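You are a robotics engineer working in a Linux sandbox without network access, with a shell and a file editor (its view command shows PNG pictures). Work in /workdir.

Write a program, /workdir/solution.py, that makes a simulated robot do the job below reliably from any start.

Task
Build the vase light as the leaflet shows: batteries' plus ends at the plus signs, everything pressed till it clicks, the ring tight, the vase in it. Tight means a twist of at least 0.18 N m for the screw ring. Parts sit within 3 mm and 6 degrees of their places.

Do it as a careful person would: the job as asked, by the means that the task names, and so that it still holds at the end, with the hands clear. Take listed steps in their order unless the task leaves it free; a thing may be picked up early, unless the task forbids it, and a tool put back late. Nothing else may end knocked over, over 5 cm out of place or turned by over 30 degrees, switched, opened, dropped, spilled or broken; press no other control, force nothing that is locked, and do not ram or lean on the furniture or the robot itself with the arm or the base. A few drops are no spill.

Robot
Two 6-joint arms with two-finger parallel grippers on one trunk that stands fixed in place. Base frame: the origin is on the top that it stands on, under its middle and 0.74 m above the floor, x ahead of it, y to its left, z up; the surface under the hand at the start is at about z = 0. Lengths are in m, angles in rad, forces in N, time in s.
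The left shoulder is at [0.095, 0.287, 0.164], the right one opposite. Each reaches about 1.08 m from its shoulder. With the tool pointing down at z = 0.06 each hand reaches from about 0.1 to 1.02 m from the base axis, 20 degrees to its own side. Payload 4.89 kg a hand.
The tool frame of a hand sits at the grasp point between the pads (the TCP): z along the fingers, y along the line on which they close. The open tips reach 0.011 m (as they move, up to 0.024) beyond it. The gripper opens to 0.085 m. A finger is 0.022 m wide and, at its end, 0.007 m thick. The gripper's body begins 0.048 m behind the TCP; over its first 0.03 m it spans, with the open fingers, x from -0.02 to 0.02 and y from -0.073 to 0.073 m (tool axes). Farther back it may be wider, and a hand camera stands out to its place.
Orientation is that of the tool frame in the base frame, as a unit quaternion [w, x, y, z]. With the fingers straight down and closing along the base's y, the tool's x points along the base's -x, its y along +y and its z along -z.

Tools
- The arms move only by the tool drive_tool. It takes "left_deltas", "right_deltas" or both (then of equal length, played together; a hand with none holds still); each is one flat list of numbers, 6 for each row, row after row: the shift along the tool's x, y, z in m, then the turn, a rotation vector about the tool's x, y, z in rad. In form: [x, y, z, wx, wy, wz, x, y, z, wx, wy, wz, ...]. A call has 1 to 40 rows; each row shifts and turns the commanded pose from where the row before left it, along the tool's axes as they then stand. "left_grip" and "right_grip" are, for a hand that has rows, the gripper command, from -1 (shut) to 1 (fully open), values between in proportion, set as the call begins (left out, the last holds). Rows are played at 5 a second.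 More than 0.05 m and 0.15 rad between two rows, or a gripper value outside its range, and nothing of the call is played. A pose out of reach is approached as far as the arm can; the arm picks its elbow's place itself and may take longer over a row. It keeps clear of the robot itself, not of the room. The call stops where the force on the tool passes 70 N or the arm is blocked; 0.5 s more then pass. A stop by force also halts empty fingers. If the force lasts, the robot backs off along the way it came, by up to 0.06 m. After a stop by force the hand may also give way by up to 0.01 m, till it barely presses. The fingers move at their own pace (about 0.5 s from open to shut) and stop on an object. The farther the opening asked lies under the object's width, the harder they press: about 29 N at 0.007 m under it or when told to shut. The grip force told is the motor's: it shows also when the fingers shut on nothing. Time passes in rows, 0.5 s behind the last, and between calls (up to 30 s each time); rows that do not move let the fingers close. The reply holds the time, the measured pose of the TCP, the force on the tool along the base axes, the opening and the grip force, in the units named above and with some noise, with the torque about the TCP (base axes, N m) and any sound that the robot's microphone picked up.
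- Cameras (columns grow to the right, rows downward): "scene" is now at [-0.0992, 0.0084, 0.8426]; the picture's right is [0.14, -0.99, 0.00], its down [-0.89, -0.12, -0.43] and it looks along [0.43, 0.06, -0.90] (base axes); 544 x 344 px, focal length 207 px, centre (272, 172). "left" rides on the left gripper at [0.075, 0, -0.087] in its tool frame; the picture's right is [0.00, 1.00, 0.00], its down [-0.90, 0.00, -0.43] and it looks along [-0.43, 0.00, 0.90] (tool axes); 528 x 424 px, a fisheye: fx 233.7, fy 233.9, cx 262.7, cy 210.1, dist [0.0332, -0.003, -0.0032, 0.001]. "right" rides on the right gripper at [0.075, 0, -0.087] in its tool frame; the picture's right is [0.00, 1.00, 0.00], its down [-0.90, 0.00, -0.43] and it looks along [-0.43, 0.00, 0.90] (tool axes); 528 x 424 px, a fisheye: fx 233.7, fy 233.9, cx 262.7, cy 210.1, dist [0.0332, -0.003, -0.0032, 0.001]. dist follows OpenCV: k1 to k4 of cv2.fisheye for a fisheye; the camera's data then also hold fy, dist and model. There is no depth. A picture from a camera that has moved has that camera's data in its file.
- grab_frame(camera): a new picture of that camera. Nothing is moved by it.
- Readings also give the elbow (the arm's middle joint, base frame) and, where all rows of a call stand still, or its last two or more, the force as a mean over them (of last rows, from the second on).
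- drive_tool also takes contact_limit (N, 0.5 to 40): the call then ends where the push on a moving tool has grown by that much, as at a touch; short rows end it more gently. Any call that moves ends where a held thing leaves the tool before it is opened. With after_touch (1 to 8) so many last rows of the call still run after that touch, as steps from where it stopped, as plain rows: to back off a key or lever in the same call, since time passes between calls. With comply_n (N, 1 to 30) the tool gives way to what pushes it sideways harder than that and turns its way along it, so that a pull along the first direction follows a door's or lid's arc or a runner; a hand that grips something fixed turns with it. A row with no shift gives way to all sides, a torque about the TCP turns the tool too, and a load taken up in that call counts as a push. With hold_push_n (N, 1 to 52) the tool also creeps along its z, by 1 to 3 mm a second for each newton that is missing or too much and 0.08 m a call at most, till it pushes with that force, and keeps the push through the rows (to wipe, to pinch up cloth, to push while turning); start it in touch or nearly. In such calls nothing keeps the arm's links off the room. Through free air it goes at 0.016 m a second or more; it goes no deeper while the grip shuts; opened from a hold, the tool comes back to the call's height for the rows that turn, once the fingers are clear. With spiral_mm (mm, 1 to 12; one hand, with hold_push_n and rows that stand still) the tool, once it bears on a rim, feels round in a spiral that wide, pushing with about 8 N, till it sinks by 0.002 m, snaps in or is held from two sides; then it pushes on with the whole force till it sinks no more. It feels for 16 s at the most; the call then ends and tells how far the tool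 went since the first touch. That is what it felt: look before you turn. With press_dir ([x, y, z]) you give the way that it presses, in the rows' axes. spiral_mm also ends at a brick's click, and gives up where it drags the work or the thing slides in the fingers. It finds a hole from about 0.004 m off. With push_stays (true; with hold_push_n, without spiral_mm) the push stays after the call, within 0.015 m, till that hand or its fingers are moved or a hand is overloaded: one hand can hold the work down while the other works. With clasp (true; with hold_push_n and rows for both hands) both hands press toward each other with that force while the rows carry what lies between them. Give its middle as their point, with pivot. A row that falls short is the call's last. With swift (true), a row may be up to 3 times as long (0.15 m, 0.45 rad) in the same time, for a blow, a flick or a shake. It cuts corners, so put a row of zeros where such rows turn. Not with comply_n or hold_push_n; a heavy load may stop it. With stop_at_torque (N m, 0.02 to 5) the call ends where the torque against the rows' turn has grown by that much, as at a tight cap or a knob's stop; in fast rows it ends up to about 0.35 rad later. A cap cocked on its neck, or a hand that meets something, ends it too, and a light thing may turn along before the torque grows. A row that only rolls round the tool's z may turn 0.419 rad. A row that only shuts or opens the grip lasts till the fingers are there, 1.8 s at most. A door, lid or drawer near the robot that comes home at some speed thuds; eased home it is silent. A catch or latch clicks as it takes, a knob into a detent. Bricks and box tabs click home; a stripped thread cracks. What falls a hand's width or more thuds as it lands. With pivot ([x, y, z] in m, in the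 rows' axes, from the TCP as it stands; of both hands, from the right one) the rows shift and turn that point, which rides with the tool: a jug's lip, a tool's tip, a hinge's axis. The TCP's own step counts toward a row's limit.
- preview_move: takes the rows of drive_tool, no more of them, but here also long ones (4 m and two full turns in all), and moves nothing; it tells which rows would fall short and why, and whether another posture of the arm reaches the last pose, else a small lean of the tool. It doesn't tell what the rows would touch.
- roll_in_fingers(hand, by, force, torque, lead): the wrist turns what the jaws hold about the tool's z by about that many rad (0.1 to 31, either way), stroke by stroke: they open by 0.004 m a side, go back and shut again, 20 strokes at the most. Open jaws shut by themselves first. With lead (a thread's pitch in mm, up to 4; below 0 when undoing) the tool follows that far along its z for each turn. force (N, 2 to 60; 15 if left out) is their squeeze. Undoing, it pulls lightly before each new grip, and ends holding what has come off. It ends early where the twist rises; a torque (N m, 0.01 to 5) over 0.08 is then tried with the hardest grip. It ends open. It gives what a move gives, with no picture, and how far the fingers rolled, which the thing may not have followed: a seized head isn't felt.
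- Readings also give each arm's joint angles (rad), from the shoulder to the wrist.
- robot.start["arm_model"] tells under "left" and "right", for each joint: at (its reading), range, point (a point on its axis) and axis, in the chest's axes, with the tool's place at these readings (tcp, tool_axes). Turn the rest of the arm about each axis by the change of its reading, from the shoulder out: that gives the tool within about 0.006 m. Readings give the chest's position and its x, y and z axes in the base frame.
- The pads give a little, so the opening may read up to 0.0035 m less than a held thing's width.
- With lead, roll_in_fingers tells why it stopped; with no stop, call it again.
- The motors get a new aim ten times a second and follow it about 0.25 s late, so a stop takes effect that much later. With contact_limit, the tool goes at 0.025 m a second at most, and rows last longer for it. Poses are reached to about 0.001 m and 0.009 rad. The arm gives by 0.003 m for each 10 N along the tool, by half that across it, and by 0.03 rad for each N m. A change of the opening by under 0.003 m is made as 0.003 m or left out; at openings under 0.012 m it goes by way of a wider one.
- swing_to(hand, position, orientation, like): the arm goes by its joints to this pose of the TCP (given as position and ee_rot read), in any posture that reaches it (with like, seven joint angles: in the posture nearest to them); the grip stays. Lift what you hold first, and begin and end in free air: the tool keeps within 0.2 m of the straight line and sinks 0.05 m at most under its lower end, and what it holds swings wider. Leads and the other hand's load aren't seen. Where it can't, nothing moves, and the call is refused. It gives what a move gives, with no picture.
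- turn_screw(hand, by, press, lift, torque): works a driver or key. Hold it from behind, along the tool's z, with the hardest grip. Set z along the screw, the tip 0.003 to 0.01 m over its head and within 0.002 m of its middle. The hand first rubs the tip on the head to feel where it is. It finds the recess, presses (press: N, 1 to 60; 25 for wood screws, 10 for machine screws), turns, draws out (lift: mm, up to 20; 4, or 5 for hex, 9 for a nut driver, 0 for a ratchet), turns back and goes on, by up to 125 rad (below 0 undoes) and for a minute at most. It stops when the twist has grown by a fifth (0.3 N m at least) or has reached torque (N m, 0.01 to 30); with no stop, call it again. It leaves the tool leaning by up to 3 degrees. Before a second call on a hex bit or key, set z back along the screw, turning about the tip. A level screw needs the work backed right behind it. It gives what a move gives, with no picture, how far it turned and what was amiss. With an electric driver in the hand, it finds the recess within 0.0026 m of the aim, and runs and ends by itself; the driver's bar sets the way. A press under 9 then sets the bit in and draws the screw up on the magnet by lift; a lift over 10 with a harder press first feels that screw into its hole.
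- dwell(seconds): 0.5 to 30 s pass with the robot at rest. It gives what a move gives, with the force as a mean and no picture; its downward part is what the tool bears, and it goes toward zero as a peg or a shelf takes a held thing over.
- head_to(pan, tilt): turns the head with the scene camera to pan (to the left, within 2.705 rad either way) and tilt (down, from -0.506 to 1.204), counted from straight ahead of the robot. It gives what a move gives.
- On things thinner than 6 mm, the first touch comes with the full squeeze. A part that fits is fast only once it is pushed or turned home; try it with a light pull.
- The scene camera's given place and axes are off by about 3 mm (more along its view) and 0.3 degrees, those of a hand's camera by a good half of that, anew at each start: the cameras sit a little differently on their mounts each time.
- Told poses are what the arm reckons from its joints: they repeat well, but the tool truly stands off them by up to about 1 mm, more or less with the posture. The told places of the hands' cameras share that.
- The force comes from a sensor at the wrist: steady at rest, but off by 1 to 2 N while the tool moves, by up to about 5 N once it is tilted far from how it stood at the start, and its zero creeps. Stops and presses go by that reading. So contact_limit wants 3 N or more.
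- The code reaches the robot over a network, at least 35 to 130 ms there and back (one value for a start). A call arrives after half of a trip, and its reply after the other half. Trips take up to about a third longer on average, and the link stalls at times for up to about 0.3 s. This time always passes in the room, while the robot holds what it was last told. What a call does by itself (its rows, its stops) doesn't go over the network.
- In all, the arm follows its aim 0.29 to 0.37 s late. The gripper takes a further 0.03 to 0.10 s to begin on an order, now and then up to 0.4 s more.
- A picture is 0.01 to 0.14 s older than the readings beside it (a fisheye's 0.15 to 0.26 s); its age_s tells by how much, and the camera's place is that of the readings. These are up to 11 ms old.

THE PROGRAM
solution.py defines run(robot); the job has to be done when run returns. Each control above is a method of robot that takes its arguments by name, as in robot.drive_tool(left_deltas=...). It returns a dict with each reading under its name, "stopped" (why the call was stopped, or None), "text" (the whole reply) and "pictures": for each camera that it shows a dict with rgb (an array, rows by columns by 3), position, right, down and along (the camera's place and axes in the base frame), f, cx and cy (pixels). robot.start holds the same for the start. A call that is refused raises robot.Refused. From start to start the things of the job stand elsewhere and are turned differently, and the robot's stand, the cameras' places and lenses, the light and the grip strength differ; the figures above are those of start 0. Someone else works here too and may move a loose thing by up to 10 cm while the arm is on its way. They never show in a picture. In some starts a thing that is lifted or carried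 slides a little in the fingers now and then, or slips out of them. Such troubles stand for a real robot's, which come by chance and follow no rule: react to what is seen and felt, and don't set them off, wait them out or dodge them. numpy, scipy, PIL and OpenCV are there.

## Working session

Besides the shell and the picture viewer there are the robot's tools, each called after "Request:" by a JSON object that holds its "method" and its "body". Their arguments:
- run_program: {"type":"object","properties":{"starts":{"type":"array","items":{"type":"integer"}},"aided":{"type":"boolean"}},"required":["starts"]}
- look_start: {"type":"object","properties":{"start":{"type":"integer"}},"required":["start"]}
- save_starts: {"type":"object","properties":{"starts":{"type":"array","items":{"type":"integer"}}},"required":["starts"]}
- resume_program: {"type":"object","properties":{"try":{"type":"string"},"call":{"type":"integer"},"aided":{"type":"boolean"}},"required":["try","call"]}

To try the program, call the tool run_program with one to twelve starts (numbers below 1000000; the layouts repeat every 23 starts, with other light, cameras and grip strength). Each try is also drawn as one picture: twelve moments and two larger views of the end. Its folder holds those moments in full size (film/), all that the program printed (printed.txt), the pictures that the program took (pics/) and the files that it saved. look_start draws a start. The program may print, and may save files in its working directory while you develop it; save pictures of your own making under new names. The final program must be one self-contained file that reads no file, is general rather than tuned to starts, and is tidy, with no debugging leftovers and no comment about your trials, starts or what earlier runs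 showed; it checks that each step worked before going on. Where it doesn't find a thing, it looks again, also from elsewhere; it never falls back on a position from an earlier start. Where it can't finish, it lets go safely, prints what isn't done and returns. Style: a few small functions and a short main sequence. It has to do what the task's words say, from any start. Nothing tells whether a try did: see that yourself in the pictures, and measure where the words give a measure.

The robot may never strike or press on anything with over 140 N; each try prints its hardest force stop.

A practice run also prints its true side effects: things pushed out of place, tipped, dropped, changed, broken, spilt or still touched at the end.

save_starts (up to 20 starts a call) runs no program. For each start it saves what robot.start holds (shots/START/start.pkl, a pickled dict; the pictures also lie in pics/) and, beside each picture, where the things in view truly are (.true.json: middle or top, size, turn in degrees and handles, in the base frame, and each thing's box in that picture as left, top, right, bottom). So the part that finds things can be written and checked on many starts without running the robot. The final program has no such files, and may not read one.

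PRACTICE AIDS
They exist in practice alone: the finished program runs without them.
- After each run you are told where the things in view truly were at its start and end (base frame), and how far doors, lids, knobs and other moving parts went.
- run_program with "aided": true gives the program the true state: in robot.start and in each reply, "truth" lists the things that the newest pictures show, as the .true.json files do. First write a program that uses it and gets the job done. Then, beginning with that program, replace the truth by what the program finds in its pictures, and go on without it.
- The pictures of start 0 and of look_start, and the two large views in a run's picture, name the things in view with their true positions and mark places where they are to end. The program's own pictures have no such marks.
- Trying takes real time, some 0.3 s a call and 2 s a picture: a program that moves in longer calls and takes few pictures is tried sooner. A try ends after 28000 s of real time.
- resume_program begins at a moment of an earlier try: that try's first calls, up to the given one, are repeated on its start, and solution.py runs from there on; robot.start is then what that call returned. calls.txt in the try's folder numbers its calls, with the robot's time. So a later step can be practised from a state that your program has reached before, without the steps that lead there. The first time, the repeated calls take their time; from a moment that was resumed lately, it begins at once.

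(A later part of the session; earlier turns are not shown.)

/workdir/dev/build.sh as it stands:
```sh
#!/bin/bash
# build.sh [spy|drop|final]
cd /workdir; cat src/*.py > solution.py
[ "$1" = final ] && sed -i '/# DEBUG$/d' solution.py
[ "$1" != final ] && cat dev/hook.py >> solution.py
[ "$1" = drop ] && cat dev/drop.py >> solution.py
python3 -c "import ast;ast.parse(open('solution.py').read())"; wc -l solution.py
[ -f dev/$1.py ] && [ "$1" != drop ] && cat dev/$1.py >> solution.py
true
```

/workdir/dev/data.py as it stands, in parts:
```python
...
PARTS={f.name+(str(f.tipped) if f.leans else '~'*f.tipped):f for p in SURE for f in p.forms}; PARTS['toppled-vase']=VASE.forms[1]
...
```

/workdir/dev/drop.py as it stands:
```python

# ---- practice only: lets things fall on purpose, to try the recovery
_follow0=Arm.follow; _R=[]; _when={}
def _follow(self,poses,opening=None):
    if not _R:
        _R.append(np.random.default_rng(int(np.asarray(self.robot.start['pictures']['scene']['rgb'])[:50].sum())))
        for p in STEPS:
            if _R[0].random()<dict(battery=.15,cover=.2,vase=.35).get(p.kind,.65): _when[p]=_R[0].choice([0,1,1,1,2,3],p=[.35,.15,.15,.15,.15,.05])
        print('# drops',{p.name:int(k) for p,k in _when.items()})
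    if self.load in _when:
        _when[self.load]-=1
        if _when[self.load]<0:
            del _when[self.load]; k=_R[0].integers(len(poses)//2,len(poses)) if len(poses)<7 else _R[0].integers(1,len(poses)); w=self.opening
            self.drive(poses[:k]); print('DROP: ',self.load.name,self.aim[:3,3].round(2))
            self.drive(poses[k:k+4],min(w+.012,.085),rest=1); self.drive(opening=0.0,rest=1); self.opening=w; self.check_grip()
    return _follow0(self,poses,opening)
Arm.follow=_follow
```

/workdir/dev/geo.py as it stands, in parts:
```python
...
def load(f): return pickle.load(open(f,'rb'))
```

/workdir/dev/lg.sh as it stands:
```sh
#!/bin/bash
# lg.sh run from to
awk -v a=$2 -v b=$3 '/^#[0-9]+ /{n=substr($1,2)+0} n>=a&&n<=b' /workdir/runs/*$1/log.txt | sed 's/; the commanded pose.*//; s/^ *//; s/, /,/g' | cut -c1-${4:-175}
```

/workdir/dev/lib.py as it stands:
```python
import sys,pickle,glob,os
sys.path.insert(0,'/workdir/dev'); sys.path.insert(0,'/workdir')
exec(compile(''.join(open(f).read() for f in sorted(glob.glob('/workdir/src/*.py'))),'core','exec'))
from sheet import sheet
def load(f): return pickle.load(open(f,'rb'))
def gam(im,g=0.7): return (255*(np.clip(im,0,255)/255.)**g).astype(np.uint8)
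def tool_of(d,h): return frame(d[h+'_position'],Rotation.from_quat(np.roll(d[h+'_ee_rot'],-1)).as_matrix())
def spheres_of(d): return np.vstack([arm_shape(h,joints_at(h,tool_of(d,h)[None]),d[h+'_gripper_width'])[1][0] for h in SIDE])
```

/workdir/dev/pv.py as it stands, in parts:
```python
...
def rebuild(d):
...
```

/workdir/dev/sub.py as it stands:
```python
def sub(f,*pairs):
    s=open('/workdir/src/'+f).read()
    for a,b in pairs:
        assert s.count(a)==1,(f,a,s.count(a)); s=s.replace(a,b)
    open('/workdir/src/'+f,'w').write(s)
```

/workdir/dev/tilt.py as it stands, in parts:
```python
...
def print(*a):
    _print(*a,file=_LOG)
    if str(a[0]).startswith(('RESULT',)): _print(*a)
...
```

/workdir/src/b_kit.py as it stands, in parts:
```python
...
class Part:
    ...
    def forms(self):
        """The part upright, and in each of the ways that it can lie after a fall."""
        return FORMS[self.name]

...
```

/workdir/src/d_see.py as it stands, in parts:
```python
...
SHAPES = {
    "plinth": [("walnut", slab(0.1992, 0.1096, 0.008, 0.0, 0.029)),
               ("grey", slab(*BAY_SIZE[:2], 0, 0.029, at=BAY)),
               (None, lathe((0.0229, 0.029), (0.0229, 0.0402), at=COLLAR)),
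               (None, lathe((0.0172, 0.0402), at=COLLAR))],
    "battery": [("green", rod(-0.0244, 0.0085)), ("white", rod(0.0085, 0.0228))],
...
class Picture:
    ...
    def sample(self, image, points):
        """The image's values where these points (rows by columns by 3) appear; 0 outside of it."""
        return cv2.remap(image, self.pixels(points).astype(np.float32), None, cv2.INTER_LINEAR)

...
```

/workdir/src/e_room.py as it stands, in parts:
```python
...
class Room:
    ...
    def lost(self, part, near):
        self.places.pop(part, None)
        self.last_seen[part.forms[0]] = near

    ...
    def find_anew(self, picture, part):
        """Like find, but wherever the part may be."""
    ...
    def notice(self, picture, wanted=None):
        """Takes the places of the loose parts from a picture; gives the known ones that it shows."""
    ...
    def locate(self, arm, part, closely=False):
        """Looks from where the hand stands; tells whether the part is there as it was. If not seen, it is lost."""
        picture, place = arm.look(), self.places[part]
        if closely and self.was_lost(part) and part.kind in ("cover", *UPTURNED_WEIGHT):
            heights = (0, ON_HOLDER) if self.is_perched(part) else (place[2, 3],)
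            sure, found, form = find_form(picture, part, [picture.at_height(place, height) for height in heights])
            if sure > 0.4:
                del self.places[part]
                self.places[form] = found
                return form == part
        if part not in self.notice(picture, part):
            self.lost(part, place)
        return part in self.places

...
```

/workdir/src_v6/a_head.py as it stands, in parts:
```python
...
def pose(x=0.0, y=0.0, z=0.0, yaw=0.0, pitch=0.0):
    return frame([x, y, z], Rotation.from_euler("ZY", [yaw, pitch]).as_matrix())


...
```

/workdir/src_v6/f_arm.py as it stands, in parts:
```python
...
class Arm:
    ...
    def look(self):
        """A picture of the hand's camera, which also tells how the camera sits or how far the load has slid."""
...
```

```bash
cd /workdir/dev; export OMP_NUM_THREADS=1 OPENBLAS_NUM_THREADS=1; bash lg.sh 056_start330 23 108 130 | grep -v "^#.* t[0-9]* [lr] \(travel\|rise\|stand\)" | sed 's/ \(cov\|kno\|puc\|cap\|rin\|vas\)([^)]*)//g' | head -90; python3 pv.py 056_start330 $(ls ../runs/056_start330/p0[2-4]*.pkl | sed 's/.*\/p0*//; s/.pkl//' | head -6) >/dev/null
```

```text
#23 pic right first battery []
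#26 pic right first battery ['look_at','search','get']
seen pli(-0.4 -0.4 -0.7d) bat-0.42+NEW[ 0.12  -0.026  0.   ](-4.4 1
first battery: the first battery has fallen over
#28 pic right first battery ['home_in','come_over','turn_up']
seen pli(-0.6 -0.4 -0.6d) bat-0.42(-4.7 0.1 -2.8d)
#30 pic right first battery ['home_in','come_over','turn_up']
seen pli(-0.8 -0.3 -0.6d) bat-0.42(-4.6 -0.1 -1.3d)
#32 pic right first battery ['home_in','come_over','turn_up']
seen pli(-0.8 -0.2 -0.6d)
not seen first battery
#34 pic right first battery ['look_at','search','get']
seen pli(-0.7 -0.9 -0.7d) bat-0.42+NEW[ 0.121 -0.027  0.   ](-4.1 0.8
first battery: the first battery has fallen over
#36 pic right first battery ['home_in','come_over','turn_up']
seen pli(-0.9 -0.3 -0.6d) bat-0.42(-4.7 1.6 -10.2d)
#37 t60 r move<home_in<come_over n5 [0.1122,-0.0267,0.0798] F [-0.6,-0.6,1.2] w 0.0267 0.1
#38 pic right first battery ['home_in','come_over','turn_up']
seen pli(-0.4 -0.3 -0.6d)
not seen first battery
#39 t62 r move<home_in<come_over n5 [0.073,-0.0349,0.1853] F [-0.2,-0.6,-0.6] w 0.0267 0.1
#41 pic right first battery ['look_at','search','get']
seen pli(-0.6 -0.2 -0.7d) bat-0.42+NEW[ 0.12  -0.025  0.   ](-4.8 2.
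first battery: the first battery has fallen over
#43 pic right first battery ['home_in','come_over','turn_up']
seen pli(-1.0 -0.2 -0.6d) bat-0.42(-4.8 2.0 -12.8d)
#44 t70 r move<home_in<come_over n5 [0.1195,-0.0258,0.0804] F [-0.9,-0.5,0.2] w 0.0267 0.2
#45 pic right first battery ['home_in','come_over','turn_up']
seen pli(-0.7 -0.5 -0.6d)
not seen first battery
#46 t72 r move<home_in<come_over n5 [0.0798,-0.0294,0.1853] F [-0.1,-0.6,-0.2] w 0.0267 0.1
#48 pic right first battery ['look_at','search','get']
seen pli(-1.0 -0.3 -0.8d) bat-0.42+NEW[ 0.12  -0.026  0.   ](-4.7 1.4
first battery: the first battery has fallen over
#50 pic right first battery ['home_in','come_over','turn_up']
seen pli(-0.6 -0.4 -0.6d) bat-0.42(-4.8 0.2 -3.2d)
#52 pic right first battery ['home_in','come_over','turn_up']
seen pli(-0.7 -0.5 -0.7d) bat-0.42(-4.5 1.2 -8.4d)
#53 t82 r move<home_in<come_over n5 [0.1122,-0.0276,0.0802] F [-1.4,-1.0,-0.1] w 0.0267 0.1
#54 pic right first battery ['home_in','come_over','turn_up']
seen pli(-0.6 -0.5 -0.5d)
not seen first battery
#55 t84 r move<home_in<come_over n5 [0.0744,-0.0396,0.1851] F [-0.5,0.0,-0.3] w 0.0267 0.0
#57 pic right first battery ['look_at','search','get']
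seen pli(-0.3 -0.6 -0.7d) bat-0.6+NEW[ 0.124 -0.025  0.   ](-1.1 1.
first battery: the first battery has fallen over
#59 pic right first battery ['home_in','come_over','turn_up']
seen pli(-0.9 -0.3 -0.7d) bat-0.6(-1.7 0.8 -9.6d)
#60 t91 r move<home_in<come_over n5 [0.1156,-0.0268,0.0799] F [-1.0,-0.1,0.2] w 0.0272 0.1
#61 pic right first battery ['home_in','come_over','turn_up']
seen pli(-0.5 -0.6 -0.6d)
not seen first battery
#62 t93 r move<home_in<come_over n5 [0.0764,-0.0333,0.1849] F [-0.7,-0.1,-0.2] w 0.0272 0.1
#64 pic right first battery ['look_at','search','get']
seen pli(-0.8 -0.4 -0.7d) bat-0.42+NEW[ 0.12  -0.026  0.   ](-4.9 1.
first battery: the first battery has fallen over
#66 pic right first battery ['home_in','come_over','turn_up']
seen pli(-0.9 -0.6 -0.6d) bat-0.42(-4.8 0.0 -3.8d)
#68 pic right first battery ['home_in','come_over','turn_up']
seen pli(-0.9 -0.7 -0.6d) bat-0.42(-4.5 1.4 -10.0d)
#69 t103 r move<home_in<come_over n5 [0.1121,-0.0273,0.0801] F [-0.8,0.5,0.4] w 0.0272 0.1
#70 pic right first battery ['home_in','come_over','turn_up']
seen pli(-0.6 -0.4 -0.6d)
not seen first battery
#71 t105 r move<home_in<come_over n5 [0.0739,-0.0388,0.1847] F [-0.2,-0.2,-0.1] w 0.0272 0.0
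#73 pic right first battery ['look_at','search','get']
seen pli(-0.8 -0.3 -0.6d) bat(-1.4 -2.3 2.1d) bat-0.6+NE
first battery: the first battery has fallen over
#75 pic right first battery ['home_in','come_over','turn_up']
seen pli(-0.8 -0.4 -0.7d) bat-0.6(-1.5 0.8 -8.0d)
#76 t112 r move<home_in<come_over n5 [0.115,-0.0271,0.0801] F [-0.8,-0.2,0.5] w 0.0267 0.0
#77 pic right first battery ['home_in','come_over','turn_up']
seen pli(-0.6 -0.3 -0.6d)
not seen first battery
#78 t114 r move<home_in<come_over n5 [0.077,-0.039,0.185] F [-1.0,0.2,-0.7] w 0.0267 0.0
#80 pic right first battery ['look_at','search','get']
seen pli(-1.4 0.1 -0.8d) bat-0.6+NEW[ 0.123 -0.026  0.   ](-1.8 0.8 -
first battery: the first battery has fallen over
#82 pic right first battery ['home_in','come_over','turn_up']
seen pli(-0.6 -0.4 -0.6d) bat-0.6(-1.7 0.8 -8.5d)
#83 t122 r move<home_in<come_over n5 [0.1152,-0.0274,0.0799] F [-1.0,-0.3,1.0] w 0.0267 0.0
#84 pic right first battery ['home_in','come_over','turn_up']
seen pli(-0.4 -0.6 -0.5d)
not seen first battery
#85 t124 r move<home_in<come_over n5 [0.0751,-0.0335,0.1855] F [0.0,0.2,0.1] w 0.0267 0.0
#87 pic right first battery ['look_at','search','get']
seen pli(-1.0 -0.4 -0.7d) bat-0.42+NEW[ 0.12  -0.027  0.   ](-4.7 0.8 
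first battery: the first battery has fallen over
#89 pic right first battery ['home_in','come_over','turn_up']
seen pli(-0.5 -0.5 -0.6d) bat-0.42(-4.5 0.5 -3.7d)
```

View /tmp/a.png

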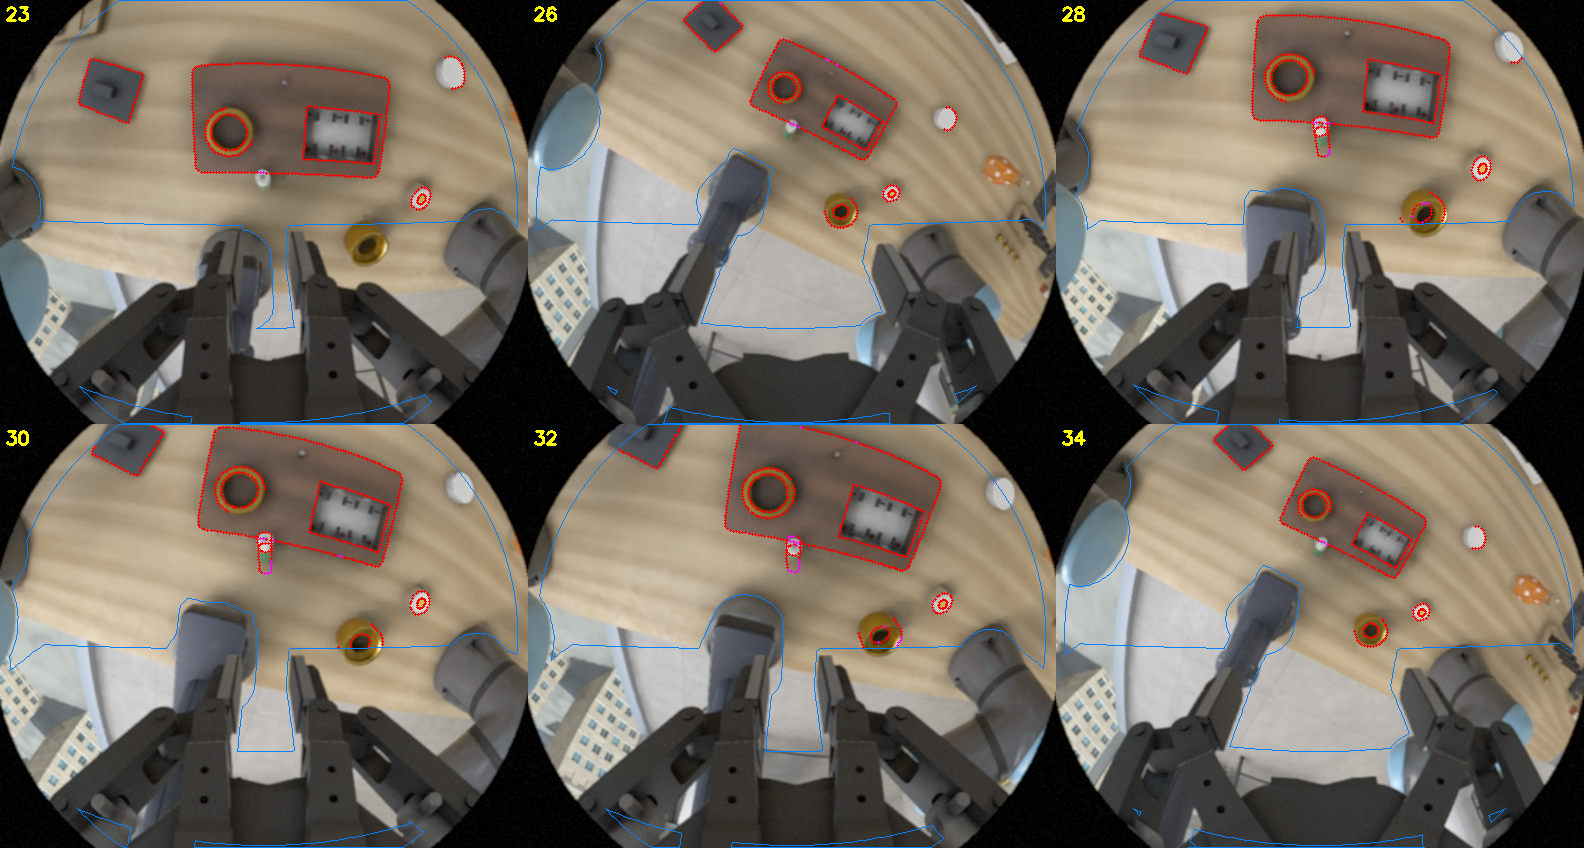

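```bash
cd /workdir/dev; f(){ bash lg.sh $1 $2 $3 330 | grep -v "^#.* t[0-9]* [lr] \(travel\|rise\|stand\|move\)" | sed 's/ \(cov\|kno\|puc\|cap\|rin\|vas\|pli\)([^)]*)//g; s/stopped in row.*/STOP/' | grep -v "^#.* pic .*look_at" | sed "s/ pic .*\[/ pic [/" | cut -c1-120 | tr '\n' '|' | sed "s/'home_in','come_over',//g"; echo; echo; }; f 056_start326 97 140; f 056_start333 177 222; f 056_start351 39 70;  f 056_start351 230 262
```

```text
#97 pic []|seen bat(0.8 -0.6 2.6d) bat0.6+NEW[ 0.229 -0.087  0.01 ](4.0 -3.3 147.7d)|first battery: the first battery has fallen over|#102 pic ['turn_up']|seen|not seen first battery|seen bat(0.2 0.4 2.2d) bat0.6+NEW[ 0.229 -0.087  0.01 ](3.5 -3.1 151.9d)|first battery: the first battery has fallen over|#106 pic ['turn_up']|seen bat0.6(4.5 -2.9 151.1d)|#108 pic ['turn_up']|seen|not seen first battery|seen bat(0.6 1.4 3.4d) bat0.6+NEW[ 0.229 -0.086  0.01 ](3.5 -2.7 148.2d)|first battery: the first battery has fallen over|#113 pic ['turn_up']|seen bat0.6(4.7 -4.2 151.3d)|#115 pic ['turn_up']|seen|not seen first battery|seen bat(0.7 0.3 3.3d) bat0.6+NEW[ 0.229 -0.087  0.01 ](4.0 -3.7 152.3d)|first battery: the first battery has fallen over|#120 pic ['turn_up']|seen bat0.6(5.0 -3.7 151.8d)|#122 pic ['turn_up']|seen bat0.6(1.4 -0.8 154.5d)|#124 t221 r grasp<turn_up<get n1 [0.229,-0.0826,0.0901] F [0.6,0.7,0.3] w 0.0199 0.1|#127 t227 r feel<lower<grasp n16 [0.2321,-0.0924,0.054] F [0.4,0.3,1.8] w 0.0199 0.0 STOP|#128 t228 r feel<lower<grasp n7 [0.2322,-0.0923,0.054] F [-0.1,0.0,1.4] w 0.0199 0.1 STOP|#129 t229 r grasp<turn_up<get n1 [0.2323,-0.0922,0.0549] F [0.3,0.3,0.8] w 0.0199 0.2|#130 t230 r grasp<turn_up<get n1 [0.2323,-0.0922,0.0551] F [0.5,0.0,1.4] w 0.0132 31.8|#131 t231 r lift<turn_up<get n4 [0.232,-0.0925,0.0627] F [0.3,0.3,-0.1]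 w 0.0132 31.6|#135 t244 r feel<lower<set_down n19 [0.1619,-0.0153,0.0377] F [0.6,0.2,1.7] w 0.0 26.3 STOP|#136 t245 r feel<lower<set_down n5 [0.162,-0.0152,0.0377] F [0.9,0.3,1.7] w 0.0 25.9 STOP|first battery: the first battery is not in the fingers|seen bat(1.0 -1.9 1.4d)|

#177 pic []|seen|seen bat-0.42+NEW[ 0.318 -0.046  0.   ](-4.2 3.0 -8.6d)|second battery: the second battery has fallen over|#184 pic ['turn_up']|seen bat-0.42(-3.8 1.3 -8.9d)|#186 pic ['turn_up']|seen|not seen second battery|seen bat-0.42+NEW[ 0.318 -0.045  0.   ](-3.6 2.6 -9.3d)|second battery: the second battery has fallen over|#191 pic ['turn_up']|seen bat-0.42(-3.8 1.6 -9.8d)|#193 pic ['turn_up']|seen|not seen second battery|seen|seen bat-0.42+NEW[ 0.318 -0.045  0.   ](-3.5 2.5 -13.4d)|second battery: the second battery has fallen over|#200 pic ['turn_up']|seen bat-0.42(-3.8 1.5 -10.0d)|#202 pic ['turn_up']|seen|not seen second battery|seen|seen|seen bat0.6+NEW[ 0.323 -0.045  0.   ](-7.6 -0.6 23.9d)|second battery: the second battery has fallen over|#211 pic ['take']|seen|#213 pic ['take']|seen|#218 t382 l feel<lower<grasp n12 [0.2577,0.0106,0.0544] F [0.5,0.0,-0.2] w 0.0645 0.0|#219 t383 l grasp<take<shift_plinth n1 [0.2574,0.0107,0.0545] F [-0.2,-0.1,0.7] w 0.0445 29.1|#220 t386 l shift_plinth<make_room<reach_for n7 [0.2096,0.0228,0.0544] F [3.3,0.6,0.0] w 0.0445 28.2|#221 t387 l release<shift_plinth<make_room n1 [0.2094,0.0228,0.0544] F [0.6,0.2,-0.4] w 0.0633 0.0|

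#39 pic []|seen bat(1.4 0.2 -4.2d) bat0.6+NEW[0.351 0.425 0.   ](-2.1 -1.7 39.6d)|first battery: the first battery has fallen over|#45 pic ['take']|seen|#47 pic ['take']|seen|#50 t104 r feel<lower<grasp n12 [0.2292,0.3076,0.0539] F [-0.1,0.1,0.8] w 0.0636 0.1|#51 t106 r grasp<take<shift_plinth n1 [0.2297,0.3077,0.0541] F [0.5,0.0,1.0] w 0.0444 41.9|#52 t108 r shift_plinth<make_room<reach_for n7 [0.1842,0.2724,0.0538] F [4.1,0.9,-0.2] w 0.0444 42.3|#53 t110 r release<shift_plinth<make_room n1 [0.1834,0.272,0.0538] F [0.2,-0.3,-0.4] w 0.0633 0.0|#55 pic ['shift_plinth','make_room','reach_for']|moved walnut plinth ([0.266,0.359,0.021],-136.0,0) -> ([0.233,0.313,0.021],-151.0,0)|seen|first battery: no hand gets at the first battery|seen bat(-1.6 -1.2 -0.2d) bat+NEW[0.397 0.42  0.   ](0.6 1.0 0.7d)|#60 pic ['take']|seen bat(-0.2 -0.3 0.3d)|#62 pic ['take']|seen bat(-0.0 0.1 0.1d)|#67 t138 l feel<lower<grasp n12 [0.3982,0.4197,0.0279] F [0.1,-0.1,0.9] w 0.0276 0.0|#68 t139 l grasp<take<fetch n1 [0.3981,0.4197,0.0278] F [0.0,-0.2,0.9] w 0.014 42.8|

#230 pic []|seen bat0.6+NEW[0.274 0.257 0.   ](-0.2 -0.3 -12.4d)|second battery: the second battery has fallen over|#238 pic ['take']|seen bat0.6(-0.9 -0.5 -7.5d)|#240 pic ['take']|seen bat0.6(-1.5 0.4 -6.4d)|#245 t503 r feel<lower<grasp n12 [0.1838,0.2727,0.0525] F [0.2,0.2,0.1] w 0.0643 0.0|#246 t505 r grasp<take<shift_plinth n1 [0.1837,0.2726,0.0527] F [0.6,0.7,0.3] w 0.046 42.4|#247 t507 r shift_plinth<make_room<reach_for n9 [0.2075,0.3429,0.0524] F [-2.3,-3.5,0.2] w 0.046 43.1|#248 t508 r release<shift_plinth<make_room n1 [0.2085,0.3433,0.0522] F [0.4,0.2,-0.1] w 0.0636 0.0|#250 pic ['shift_plinth','make_room','reach_for']|moved walnut plinth ([0.232,0.313,0.021],-150.0,0) -> ([0.263,0.372,0.021],-162.0,0)|seen|second battery: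 no hand gets at the second battery|seen bat+NEW[0.353 0.219 0.   ](0.4 -1.5 0.3d)|#255 pic ['take']|seen bat(-1.2 -1.7 1.3d)|#257 pic ['take']|seen bat(-1.2 -1.8 0.9d)|#261 t530 r feel<lower<grasp n12 [0.2075,0.342,0.0526] F [0.2,0.3,0.4] w 0.0643 0.2|#262 t532 r grasp<take<shift_plinth n1 [0.2073,0.3418,0.0526] F [-1.6,-2.1,6.4] w 0.046 43.1|
```

```bash
cd /workdir/dev; export OMP_NUM_THREADS=1 OPENBLAS_NUM_THREADS=1; python3 - <<'EOF'
from sub import sub
sub('e_room.py',('''        if part not in self.notice(picture, part):
            self.lost(part, place)
''','''        if part not in self.notice(picture, part) and not (closely and part.leans):     # it may show only its end
            self.lost(part, place)
'''))
EOF
python3 sl2.py | head -1; cat > sl7.py <<'EOF'
from pv import *
from multiprocessing import Pool
I=[r for r in load('sl.pkl') if r['ext']>.04 and '056' in r['f'] and r['camz']>.2]
S=(.42,.5,.6,.68,.76)
def one(r):
    d=load(r['f']); room,arm=rebuild(d); part=PARTS[r['part']]
    for f in part.forms: room.places.pop(f,None)
    P=arm.look(); room.first_seen={part:pose(*r['c'][:2])}; room.bare[:]=True
    if P.sample(P.open,r['c'][None,None])[0,0]<1: return None
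    out=[]
    for s in S:
        best=(0,9)
        for g in (1,-1):
            SHAPES['battery',g*s]=SHAPES['battery',g*.42]; sure,p=room.find_anew(P,replace(part.forms[1],tipped=g*s))
            if p is not None and sure>best[0]: best=(sure,norm(p[:2,3]-r['c'][:2]))
        out.append(best)
    return r['ext'],np.array(out)
with Pool(2) as pool: R=[x for x in pool.map(one,I) if x]
for lo,hi in ((.04,.046),(.046,.06)):
    A=np.array([a for e,a in R if lo<e<=hi]); print(len(A),'mean',A[:,:,0].mean(0),'sure',(A[:,:,0]>.55).mean(0))
    for pair in ((0,2),(0,3),(1,3),(0,4),(0,2,4)):
        k=np.array(pair)[A[:,pair,0].argmax(1)]; b=A[np.arange(len(A)),k]; ok=b[:,0]>.55; print(pair,ok.mean().round(2),'err mm',np.percentile(b[ok,1]*1000,[50,90,100]))
EOF
python3 sl7.py
```

```text
Counter({(False, False, np.False_, False): 320, (False, False, np.False_, True): 312, (False, False, np.True_, True): 304, (True, True, np.False_, False): 140, (False, True, np.False_, False): 91, (True, False, np.False_, False): 72, (False, True, np.False_, True): 58, (False, True, np.True_, True): 58, (True, True, np.False_, True): 46, (True, True, np.True_, True): 42, (True, False, np.True_, False): 19, (True, True, np.True_, False): 7, (True, False, np.False_, True): 3, (True, False, np.True_, True): 3})
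24 mean [0.65 0.64 0.63 0.55 0.53] sure [0.71 0.71 0.71 0.58 0.58]
(0, 2) 0.88 err mm [2.84 4.63 5.43]
(0, 3) 0.88 err mm [3.49 4.91 6.11]
(1, 3) 0.83 err mm [ 4.14 10.2  15.87]
(0, 4) 0.88 err mm [3.49 6.77 7.49]
(0, 2, 4) 0.88 err mm [3.49 5.98 6.19]
69 mean [0.53 0.56 0.55 0.48 0.44] sure [0.52 0.55 0.59 0.35 0.25]
(0, 2) 0.68 err mm [ 1.84  5.06 10.24]
(0, 3) 0.58 err mm [ 3.15  5.14 12.56]
(1, 3) 0.61 err mm [ 2.65  4.3  13.39]
(0, 4) 0.55 err mm [ 4.25  7.55 13.28]
(0, 2, 4) 0.71 err mm [ 1.92  8.18 13.28]
```

```bash
cd /workdir/dev; bash build.sh tilt
```

```text
1765 solution.py
```

Request:
{"method": "run_program", "body": {"starts": [330,322,323,325,329,331,335,339], "aided": true}}

```text
start 330: the program ran to its end; ended at 806 s after 444 calls; force stops 0; side effects: none; picture: runs/057_start330/film.png
truly, at the start (base frame, m): walnut plinth middle [0.192, -0.048, 0.021], turned 95.0 degrees; diffuser cap middle [0.298, -0.245, 0.008], turned -106.0 degrees; orange bud vase middle [0.3, -0.402, 0.058], turned -179.0 degrees; battery middle [0.336, 0.256, 0.015], turned -93.0 degrees; battery middle [0.334, 0.212, 0.015], turned -93.0 degrees; battery cover middle [0.221, 0.172, 0.01], turned -110.0 degrees; lamp puck middle [0.126, -0.232, 0.012], turned -93.0 degrees; screw ring middle [0.05, -0.172, 0.016], turned -112.0 degrees; dimmer knob middle [0.265, 0.34, 0.009], turned 165.0 degrees; leaflet middle [0.624, -0.115, 0.133], turned -98.0 degrees; cell holder middle [0.335, 0.235, 0.006], turned -93.0 degrees; corner post middle [0.285, -0.615, 0.054], turned -90.0 degrees
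truly, at the end (base frame, m): walnut plinth middle [0.164, -0.035, 0.021], turned 78.0 degrees; battery middle [0.138, -0.099, 0.019], turned 78.0 degrees; battery middle [0.034, -0.075, 0.007], turned 117.0 degrees; battery cover middle [0.221, 0.172, 0.01], turned -110.0 degrees; lamp puck middle [0.126, -0.232, 0.012], turned -93.0 degrees; screw ring middle [0.05, -0.172, 0.016], turned -112.0 degrees; dimmer knob middle [0.265, 0.34, 0.009], turned 165.0 degrees; cell holder middle [0.335, 0.235, 0.006], turned -93.0 degrees
RESULT: out51@24:1/28 out49@58:1/32 in17@96:0/34 True out49@170:2/26 out16@203:FAIL/241

start 322: the program ran to its end; ended at 369 s after 204 calls; force stops 0; side effects: none; picture: runs/057_start322/film.png
truly, at the start (base frame, m): walnut plinth middle [0.187, 0.051, 0.021], turned 93.0 degrees; diffuser cap middle [0.28, -0.123, 0.008], turned -128.0 degrees; orange bud vase middle [0.368, -0.207, 0.058], turned -107.0 degrees; battery middle [0.446, 0.343, 0.015], turned -104.0 degrees; battery middle [0.436, 0.301, 0.015], turned -104.0 degrees; battery cover middle [0.319, 0.299, 0.01], turned 30.0 degrees; lamp puck middle [0.416, -0.083, 0.012], turned 98.0 degrees; screw ring middle [0.186, -0.12, 0.016], turned -94.0 degrees; dimmer knob middle [0.123, 0.259, 0.009], turned -167.0 degrees; cell holder middle [0.441, 0.323, 0.006], turned -104.0 degrees; leaflet middle [0.608, -0.11, 0.133], turned -94.0 degrees
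truly, at the end (base frame, m): walnut plinth middle [0.16, 0.047, 0.021], turned 115.0 degrees; diffuser cap middle [0.28, -0.123, 0.008], turned -128.0 degrees; orange bud vase middle [0.368, -0.207, 0.058], turned -107.0 degrees; battery middle [0.177, -0.021, 0.019], turned -66.0 degrees; battery middle [0.204, 0.11, 0.024], turned 122.0 degrees; battery cover middle [0.319, 0.299, 0.01], turned 30.0 degrees; lamp puck middle [0.416, -0.083, 0.012], turned 98.0 degrees; screw ring middle [0.186, -0.12, 0.016], turned -94.0 degrees; dimmer knob middle [0.123, 0.259, 0.009], turned -167.0 degrees
RESULT: out16@24:0/32 out51@62:2/34 in42@102:2/51 True out53@201:FAIL/3

start 323: the program ran to its end; ended at 565 s after 313 calls; force stops 0; side effects: none; picture: runs/057_start323/film.png
truly, at the start (base frame, m): walnut plinth middle [0.231, -0.169, 0.021], turned -40.0 degrees; diffuser cap middle [0.407, -0.24, 0.008], turned -170.0 degrees; orange bud vase middle [0.47, -0.402, 0.058], turned -171.0 degrees; battery middle [0.047, 0.104, 0.015], turned -54.0 degrees; battery middle [0.073, 0.069, 0.015], turned -54.0 degrees; battery cover middle [0.044, -0.232, 0.01], turned -5.0 degrees; lamp puck middle [0.379, -0.161, 0.012], turned -82.0 degrees; screw ring middle [0.277, -0.471, 0.016], turned -165.0 degrees; dimmer knob middle [0.189, 0.034, 0.009], turned 0.0 degrees; corner post middle [0.601, -0.552, 0.054], turned -45.0 degrees; dome nut middle [0.543, -0.603, 0.009], turned -45.0 degrees; corner post middle [0.636, -0.587, 0.054], turned -45.0 degrees; leaflet middle [0.505, 0.012, 0.133], turned -37.0 degrees; dome nut middle [0.582, -0.641, 0.009], turned -45.0 degrees; corner post middle [0.672, -0.622, 0.054], turned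 -45.0 degrees; dome nut middle [0.621, -0.68, 0.009], turned -45.0 degrees
truly, at the end (base frame, m): walnut plinth middle [0.211, -0.161, 0.021], turned -63.0 degrees; diffuser cap middle [0.407, -0.24, 0.008], turned -170.0 degrees; orange bud vase middle [0.47, -0.402, 0.058], turned -171.0 degrees; battery middle [0.205, -0.123, 0.019], turned 118.0 degrees; battery middle [0.191, -0.095, 0.019], turned 117.0 degrees; battery cover middle [0.044, -0.232, 0.01], turned -5.0 degrees; lamp puck middle [0.379, -0.161, 0.012], turned -82.0 degrees; screw ring middle [0.277, -0.471, 0.016], turned -165.0 degrees; dimmer knob middle [0.189, 0.034, 0.009], turned 0.0 degrees; cell holder middle [0.059, 0.088, 0.006], turned -54.0 degrees; leaflet middle [0.505, 0.012, 0.133], turned -37.0 degrees
RESULT: out50@23:1/30 out49@60:1/32 in37@98:0/35 True out20@182:0/14 out53@202:3/43 in39@251:0/33 True

start 325: the program ran to its end; ended at 683 s after 409 calls; force stops 0; side effects: none; picture: runs/057_start325/film.png
truly, at the start (base frame, m): walnut plinth middle [0.5, 0.378, 0.021], turned 144.0 degrees; diffuser cap middle [0.405, 0.142, 0.008], turned 142.0 degrees; orange bud vase middle [0.213, 0.16, 0.058], turned 147.0 degrees; battery middle [0.581, 0.548, 0.015], turned -116.0 degrees; battery middle [0.562, 0.508, 0.015], turned -116.0 degrees; battery cover middle [0.32, 0.469, 0.01], turned 126.0 degrees; lamp puck middle [0.313, 0.256, 0.012], turned 126.0 degrees; screw ring middle [0.116, 0.076, 0.016], turned 75.0 degrees; dimmer knob middle [0.404, 0.559, 0.009], turned -18.0 degrees; leaflet middle [0.484, -0.04, 0.133], turned -146.0 degrees; cell holder middle [0.572, 0.529, 0.006], turned -116.0 degrees
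truly, at the end (base frame, m): walnut plinth middle [0.468, 0.338, 0.021], turned 150.0 degrees; diffuser cap middle [0.405, 0.142, 0.008], turned 142.0 degrees; orange bud vase middle [0.213, 0.16, 0.058], turned 147.0 degrees; battery middle [0.521, 0.294, 0.019], turned 150.0 degrees; battery middle [0.493, 0.31, 0.019], turned -29.0 degrees; battery cover middle [0.32, 0.469, 0.01], turned 126.0 degrees; lamp puck middle [0.313, 0.256, 0.012], turned 126.0 degrees; screw ring middle [0.116, 0.076, 0.016], turned 75.0 degrees; dimmer knob middle [0.404, 0.559, 0.009], turned -18.0 degrees; cell holder middle [0.573, 0.53, 0.006], turned -116.0 degrees; leaflet middle [0.484, -0.04, 0.133], turned -146.0 degrees; corner post middle [-0.057, -0.106, 0.054], turned -135.0 degrees
RESULT: out51@86:4/75 out20@167:0/15 in41@188:1/51 True out50@283:3/28 out16@317:0/14 in28@337:0/33 True

start 329: the program ran to its end; ended at 546 s after 292 calls; force stops 0; side effects: none; picture: runs/057_start329/film.png
truly, at the start (base frame, m): walnut plinth middle [0.284, 0.398, 0.021], turned -58.0 degrees; diffuser cap middle [0.414, 0.176, 0.008], turned 105.0 degrees; orange bud vase middle [0.119, -0.05, 0.058], turned -54.0 degrees; battery middle [0.616, 0.537, 0.015], turned -129.0 degrees; battery middle [0.588, 0.503, 0.015], turned -129.0 degrees; battery cover middle [0.531, 0.331, 0.01], turned -31.0 degrees; lamp puck middle [0.276, 0.043, 0.012], turned 179.0 degrees; screw ring middle [0.112, 0.067, 0.016], turned -85.0 degrees; dimmer knob middle [0.41, 0.495, 0.009], turned 143.0 degrees; leaflet middle [0.506, 0.034, 0.133], turned -128.0 degrees; cell holder middle [0.603, 0.521, 0.006], turned -129.0 degrees
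truly, at the end (base frame, m): walnut plinth middle [0.322, 0.346, 0.021], turned -82.0 degrees; diffuser cap middle [0.414, 0.176, 0.008], turned 105.0 degrees; orange bud vase middle [0.119, -0.05, 0.058], turned -54.0 degrees; battery middle [0.325, 0.415, 0.019], turned -82.0 degrees; battery middle [0.329, 0.384, 0.019], turned 98.0 degrees; battery cover middle [0.531, 0.331, 0.01], turned -31.0 degrees; lamp puck middle [0.276, 0.043, 0.012], turned 179.0 degrees; screw ring middle [0.112, 0.067, 0.016], turned -85.0 degrees; dimmer knob middle [0.41, 0.495, 0.009], turned 143.0 degrees; cell holder middle [0.603, 0.521, 0.006], turned -129.0 degrees; leaflet middle [0.506, 0.034, 0.133], turned -128.0 degrees
RESULT: out19@57:0/12 out50@75:2/30 in41@111:1/36 True out16@193:0/13 out20@212:0/16 in20@234:0/31 True

start 331: the program ran to its end; ended at 554 s after 313 calls; force stops 0; side effects: none; picture: runs/057_start331/film.png
truly, at the start (base frame, m): walnut plinth middle [0.36, 0.372, 0.021], turned 112.0 degrees; diffuser cap middle [0.263, 0.148, 0.008], turned -89.0 degrees; orange bud vase middle [0.107, 0.117, 0.058], turned 28.0 degrees; battery middle [0.562, 0.536, 0.015], turned -112.0 degrees; battery middle [0.546, 0.496, 0.015], turned -112.0 degrees; battery cover middle [0.291, 0.622, 0.01], turned -86.0 degrees; lamp puck middle [0.135, 0.264, 0.012], turned -41.0 degrees; screw ring middle [0.026, 0.252, 0.016], turned 161.0 degrees; dimmer knob middle [0.494, 0.424, 0.009], turned -66.0 degrees; leaflet middle [0.503, -0.033, 0.133], turned -140.0 degrees; cell holder middle [0.554, 0.517, 0.006], turned -112.0 degrees
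truly, at the end (base frame, m): walnut plinth middle [0.362, 0.424, 0.021], turned 120.0 degrees; diffuser cap middle [0.263, 0.148, 0.008], turned -89.0 degrees; orange bud vase middle [0.107, 0.117, 0.058], turned 28.0 degrees; battery middle [0.37, 0.387, 0.019], turned -59.0 degrees; battery middle [0.386, 0.359, 0.019], turned 120.0 degrees; battery cover middle [0.291, 0.622, 0.01], turned -86.0 degrees; lamp puck middle [0.135, 0.264, 0.012], turned -41.0 degrees; screw ring middle [0.026, 0.252, 0.016], turned 161.0 degrees; dimmer knob middle [0.494, 0.424, 0.009], turned -66.0 degrees; cell holder middle [0.554, 0.517, 0.006], turned -112.0 degrees; leaflet middle [0.503, -0.033, 0.133], turned -140.0 degrees; corner post middle [-0.057, -0.106, 0.054], turned -135.0 degrees
RESULT: out18@25:0/14 out49@45:1/34 in45@85:1/36 True out16@168:0/30 out52@204:3/37 in46@247:1/37 True

start 335: the program ran to its end; ended at 674 s after 394 calls; force stops 1, the hardest at 70 N; side effects: none; picture: runs/057_start335/film.png
truly, at the start (base frame, m): walnut plinth middle [0.355, 0.337, 0.021], turned -117.0 degrees; diffuser cap middle [0.16, 0.228, 0.008], turned -71.0 degrees; orange bud vase middle [0.242, 0.04, 0.058], turned 70.0 degrees; battery middle [0.609, 0.427, 0.015], turned -145.0 degrees; battery middle [0.573, 0.402, 0.015], turned -145.0 degrees; battery cover middle [0.347, 0.581, 0.01], turned -54.0 degrees; lamp puck middle [0.21, 0.262, 0.012], turned 140.0 degrees; screw ring middle [0.073, 0.169, 0.016], turned -25.0 degrees; dimmer knob middle [0.585, 0.555, 0.009], turned -80.0 degrees; leaflet middle [0.522, 0.027, 0.133], turned -121.0 degrees; cell holder middle [0.592, 0.415, 0.006], turned -145.0 degrees
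truly, at the end (base frame, m): walnut plinth middle [0.353, 0.303, 0.021], turned -106.0 degrees; diffuser cap middle [0.16, 0.228, 0.008], turned -71.0 degrees; orange bud vase middle [0.242, 0.04, 0.058], turned 70.0 degrees; battery middle [0.374, 0.334, 0.019], turned -106.0 degrees; battery middle [0.383, 0.365, 0.019], turned 74.0 degrees; battery cover middle [0.347, 0.581, 0.01], turned -54.0 degrees; lamp puck middle [0.21, 0.262, 0.012], turned 140.0 degrees; screw ring middle [0.073, 0.169, 0.016], turned -25.0 degrees; dimmer knob middle [0.585, 0.555, 0.009], turned -80.0 degrees; cell holder middle [0.592, 0.415, 0.006], turned -145.0 degrees; leaflet middle [0.522, 0.027, 0.133], turned -121.0 degrees; corner post middle [-0.057, -0.106, 0.054], turned -135.0 degrees; corner post middle [-0.092, -0.141, 0.054], turned -135.0 degrees; corner post middle [-0.127, -0.177, 0.054], turned -135.0 degrees; lantern roof middle [-0.042, -0.269, 0.028], turned -135.0 degrees; post holder middle [-0.11, -0.159, 0.012], turned -135.0 degrees
RESULT: out52@25:1/37 out52@68:1/33 in20@107:5/96 True out50@249:1/36 out51@292:2/30 in41@328:1/36 True

start 339: the program ran to its end; ended at 47 s after 27 calls; force stops 0; side effects: none; picture: runs/057_start339/film.png
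truly, at the start (base frame, m): walnut plinth middle [0.3, 0.429, 0.021], turned -95.0 degrees; diffuser cap middle [0.253, 0.23, 0.008], turned -14.0 degrees; orange bud vase middle [0.231, 0.102, 0.058], turned 38.0 degrees; battery middle [0.633, 0.516, 0.015], turned -141.0 degrees; battery middle [0.598, 0.489, 0.015], turned -141.0 degrees; battery cover middle [0.528, 0.612, 0.01], turned -14.0 degrees; lamp puck middle [0.126, 0.043, 0.012], turned 116.0 degrees; screw ring middle [0.152, 0.184, 0.016], turned 21.0 degrees; dimmer knob middle [0.657, 0.64, 0.009], turned -123.0 degrees; leaflet middle [0.521, 0.032, 0.133], turned -117.0 degrees
truly, at the end (base frame, m): walnut plinth middle [0.3, 0.429, 0.021], turned -95.0 degrees; diffuser cap middle [0.253, 0.23, 0.008], turned -14.0 degrees; orange bud vase middle [0.231, 0.102, 0.058], turned 38.0 degrees; battery middle [0.633, 0.516, 0.015], turned -141.0 degrees; battery middle [0.368, 0.447, 0.024], turned -94.0 degrees; battery cover middle [0.528, 0.612, 0.01], turned -14.0 degrees; lamp puck middle [0.126, 0.043, 0.012], turned 116.0 degrees; screw ring middle [0.152, 0.184, 0.016], turned 21.0 degrees; dimmer knob middle [0.657, 0.64, 0.009], turned -123.0 degrees; cell holder middle [0.617, 0.503, 0.006], turned -141.0 degrees; leaflet middle [0.521, 0.032, 0.133], turned -117.0 degrees
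RESULT: out53@24:FAIL/3
```

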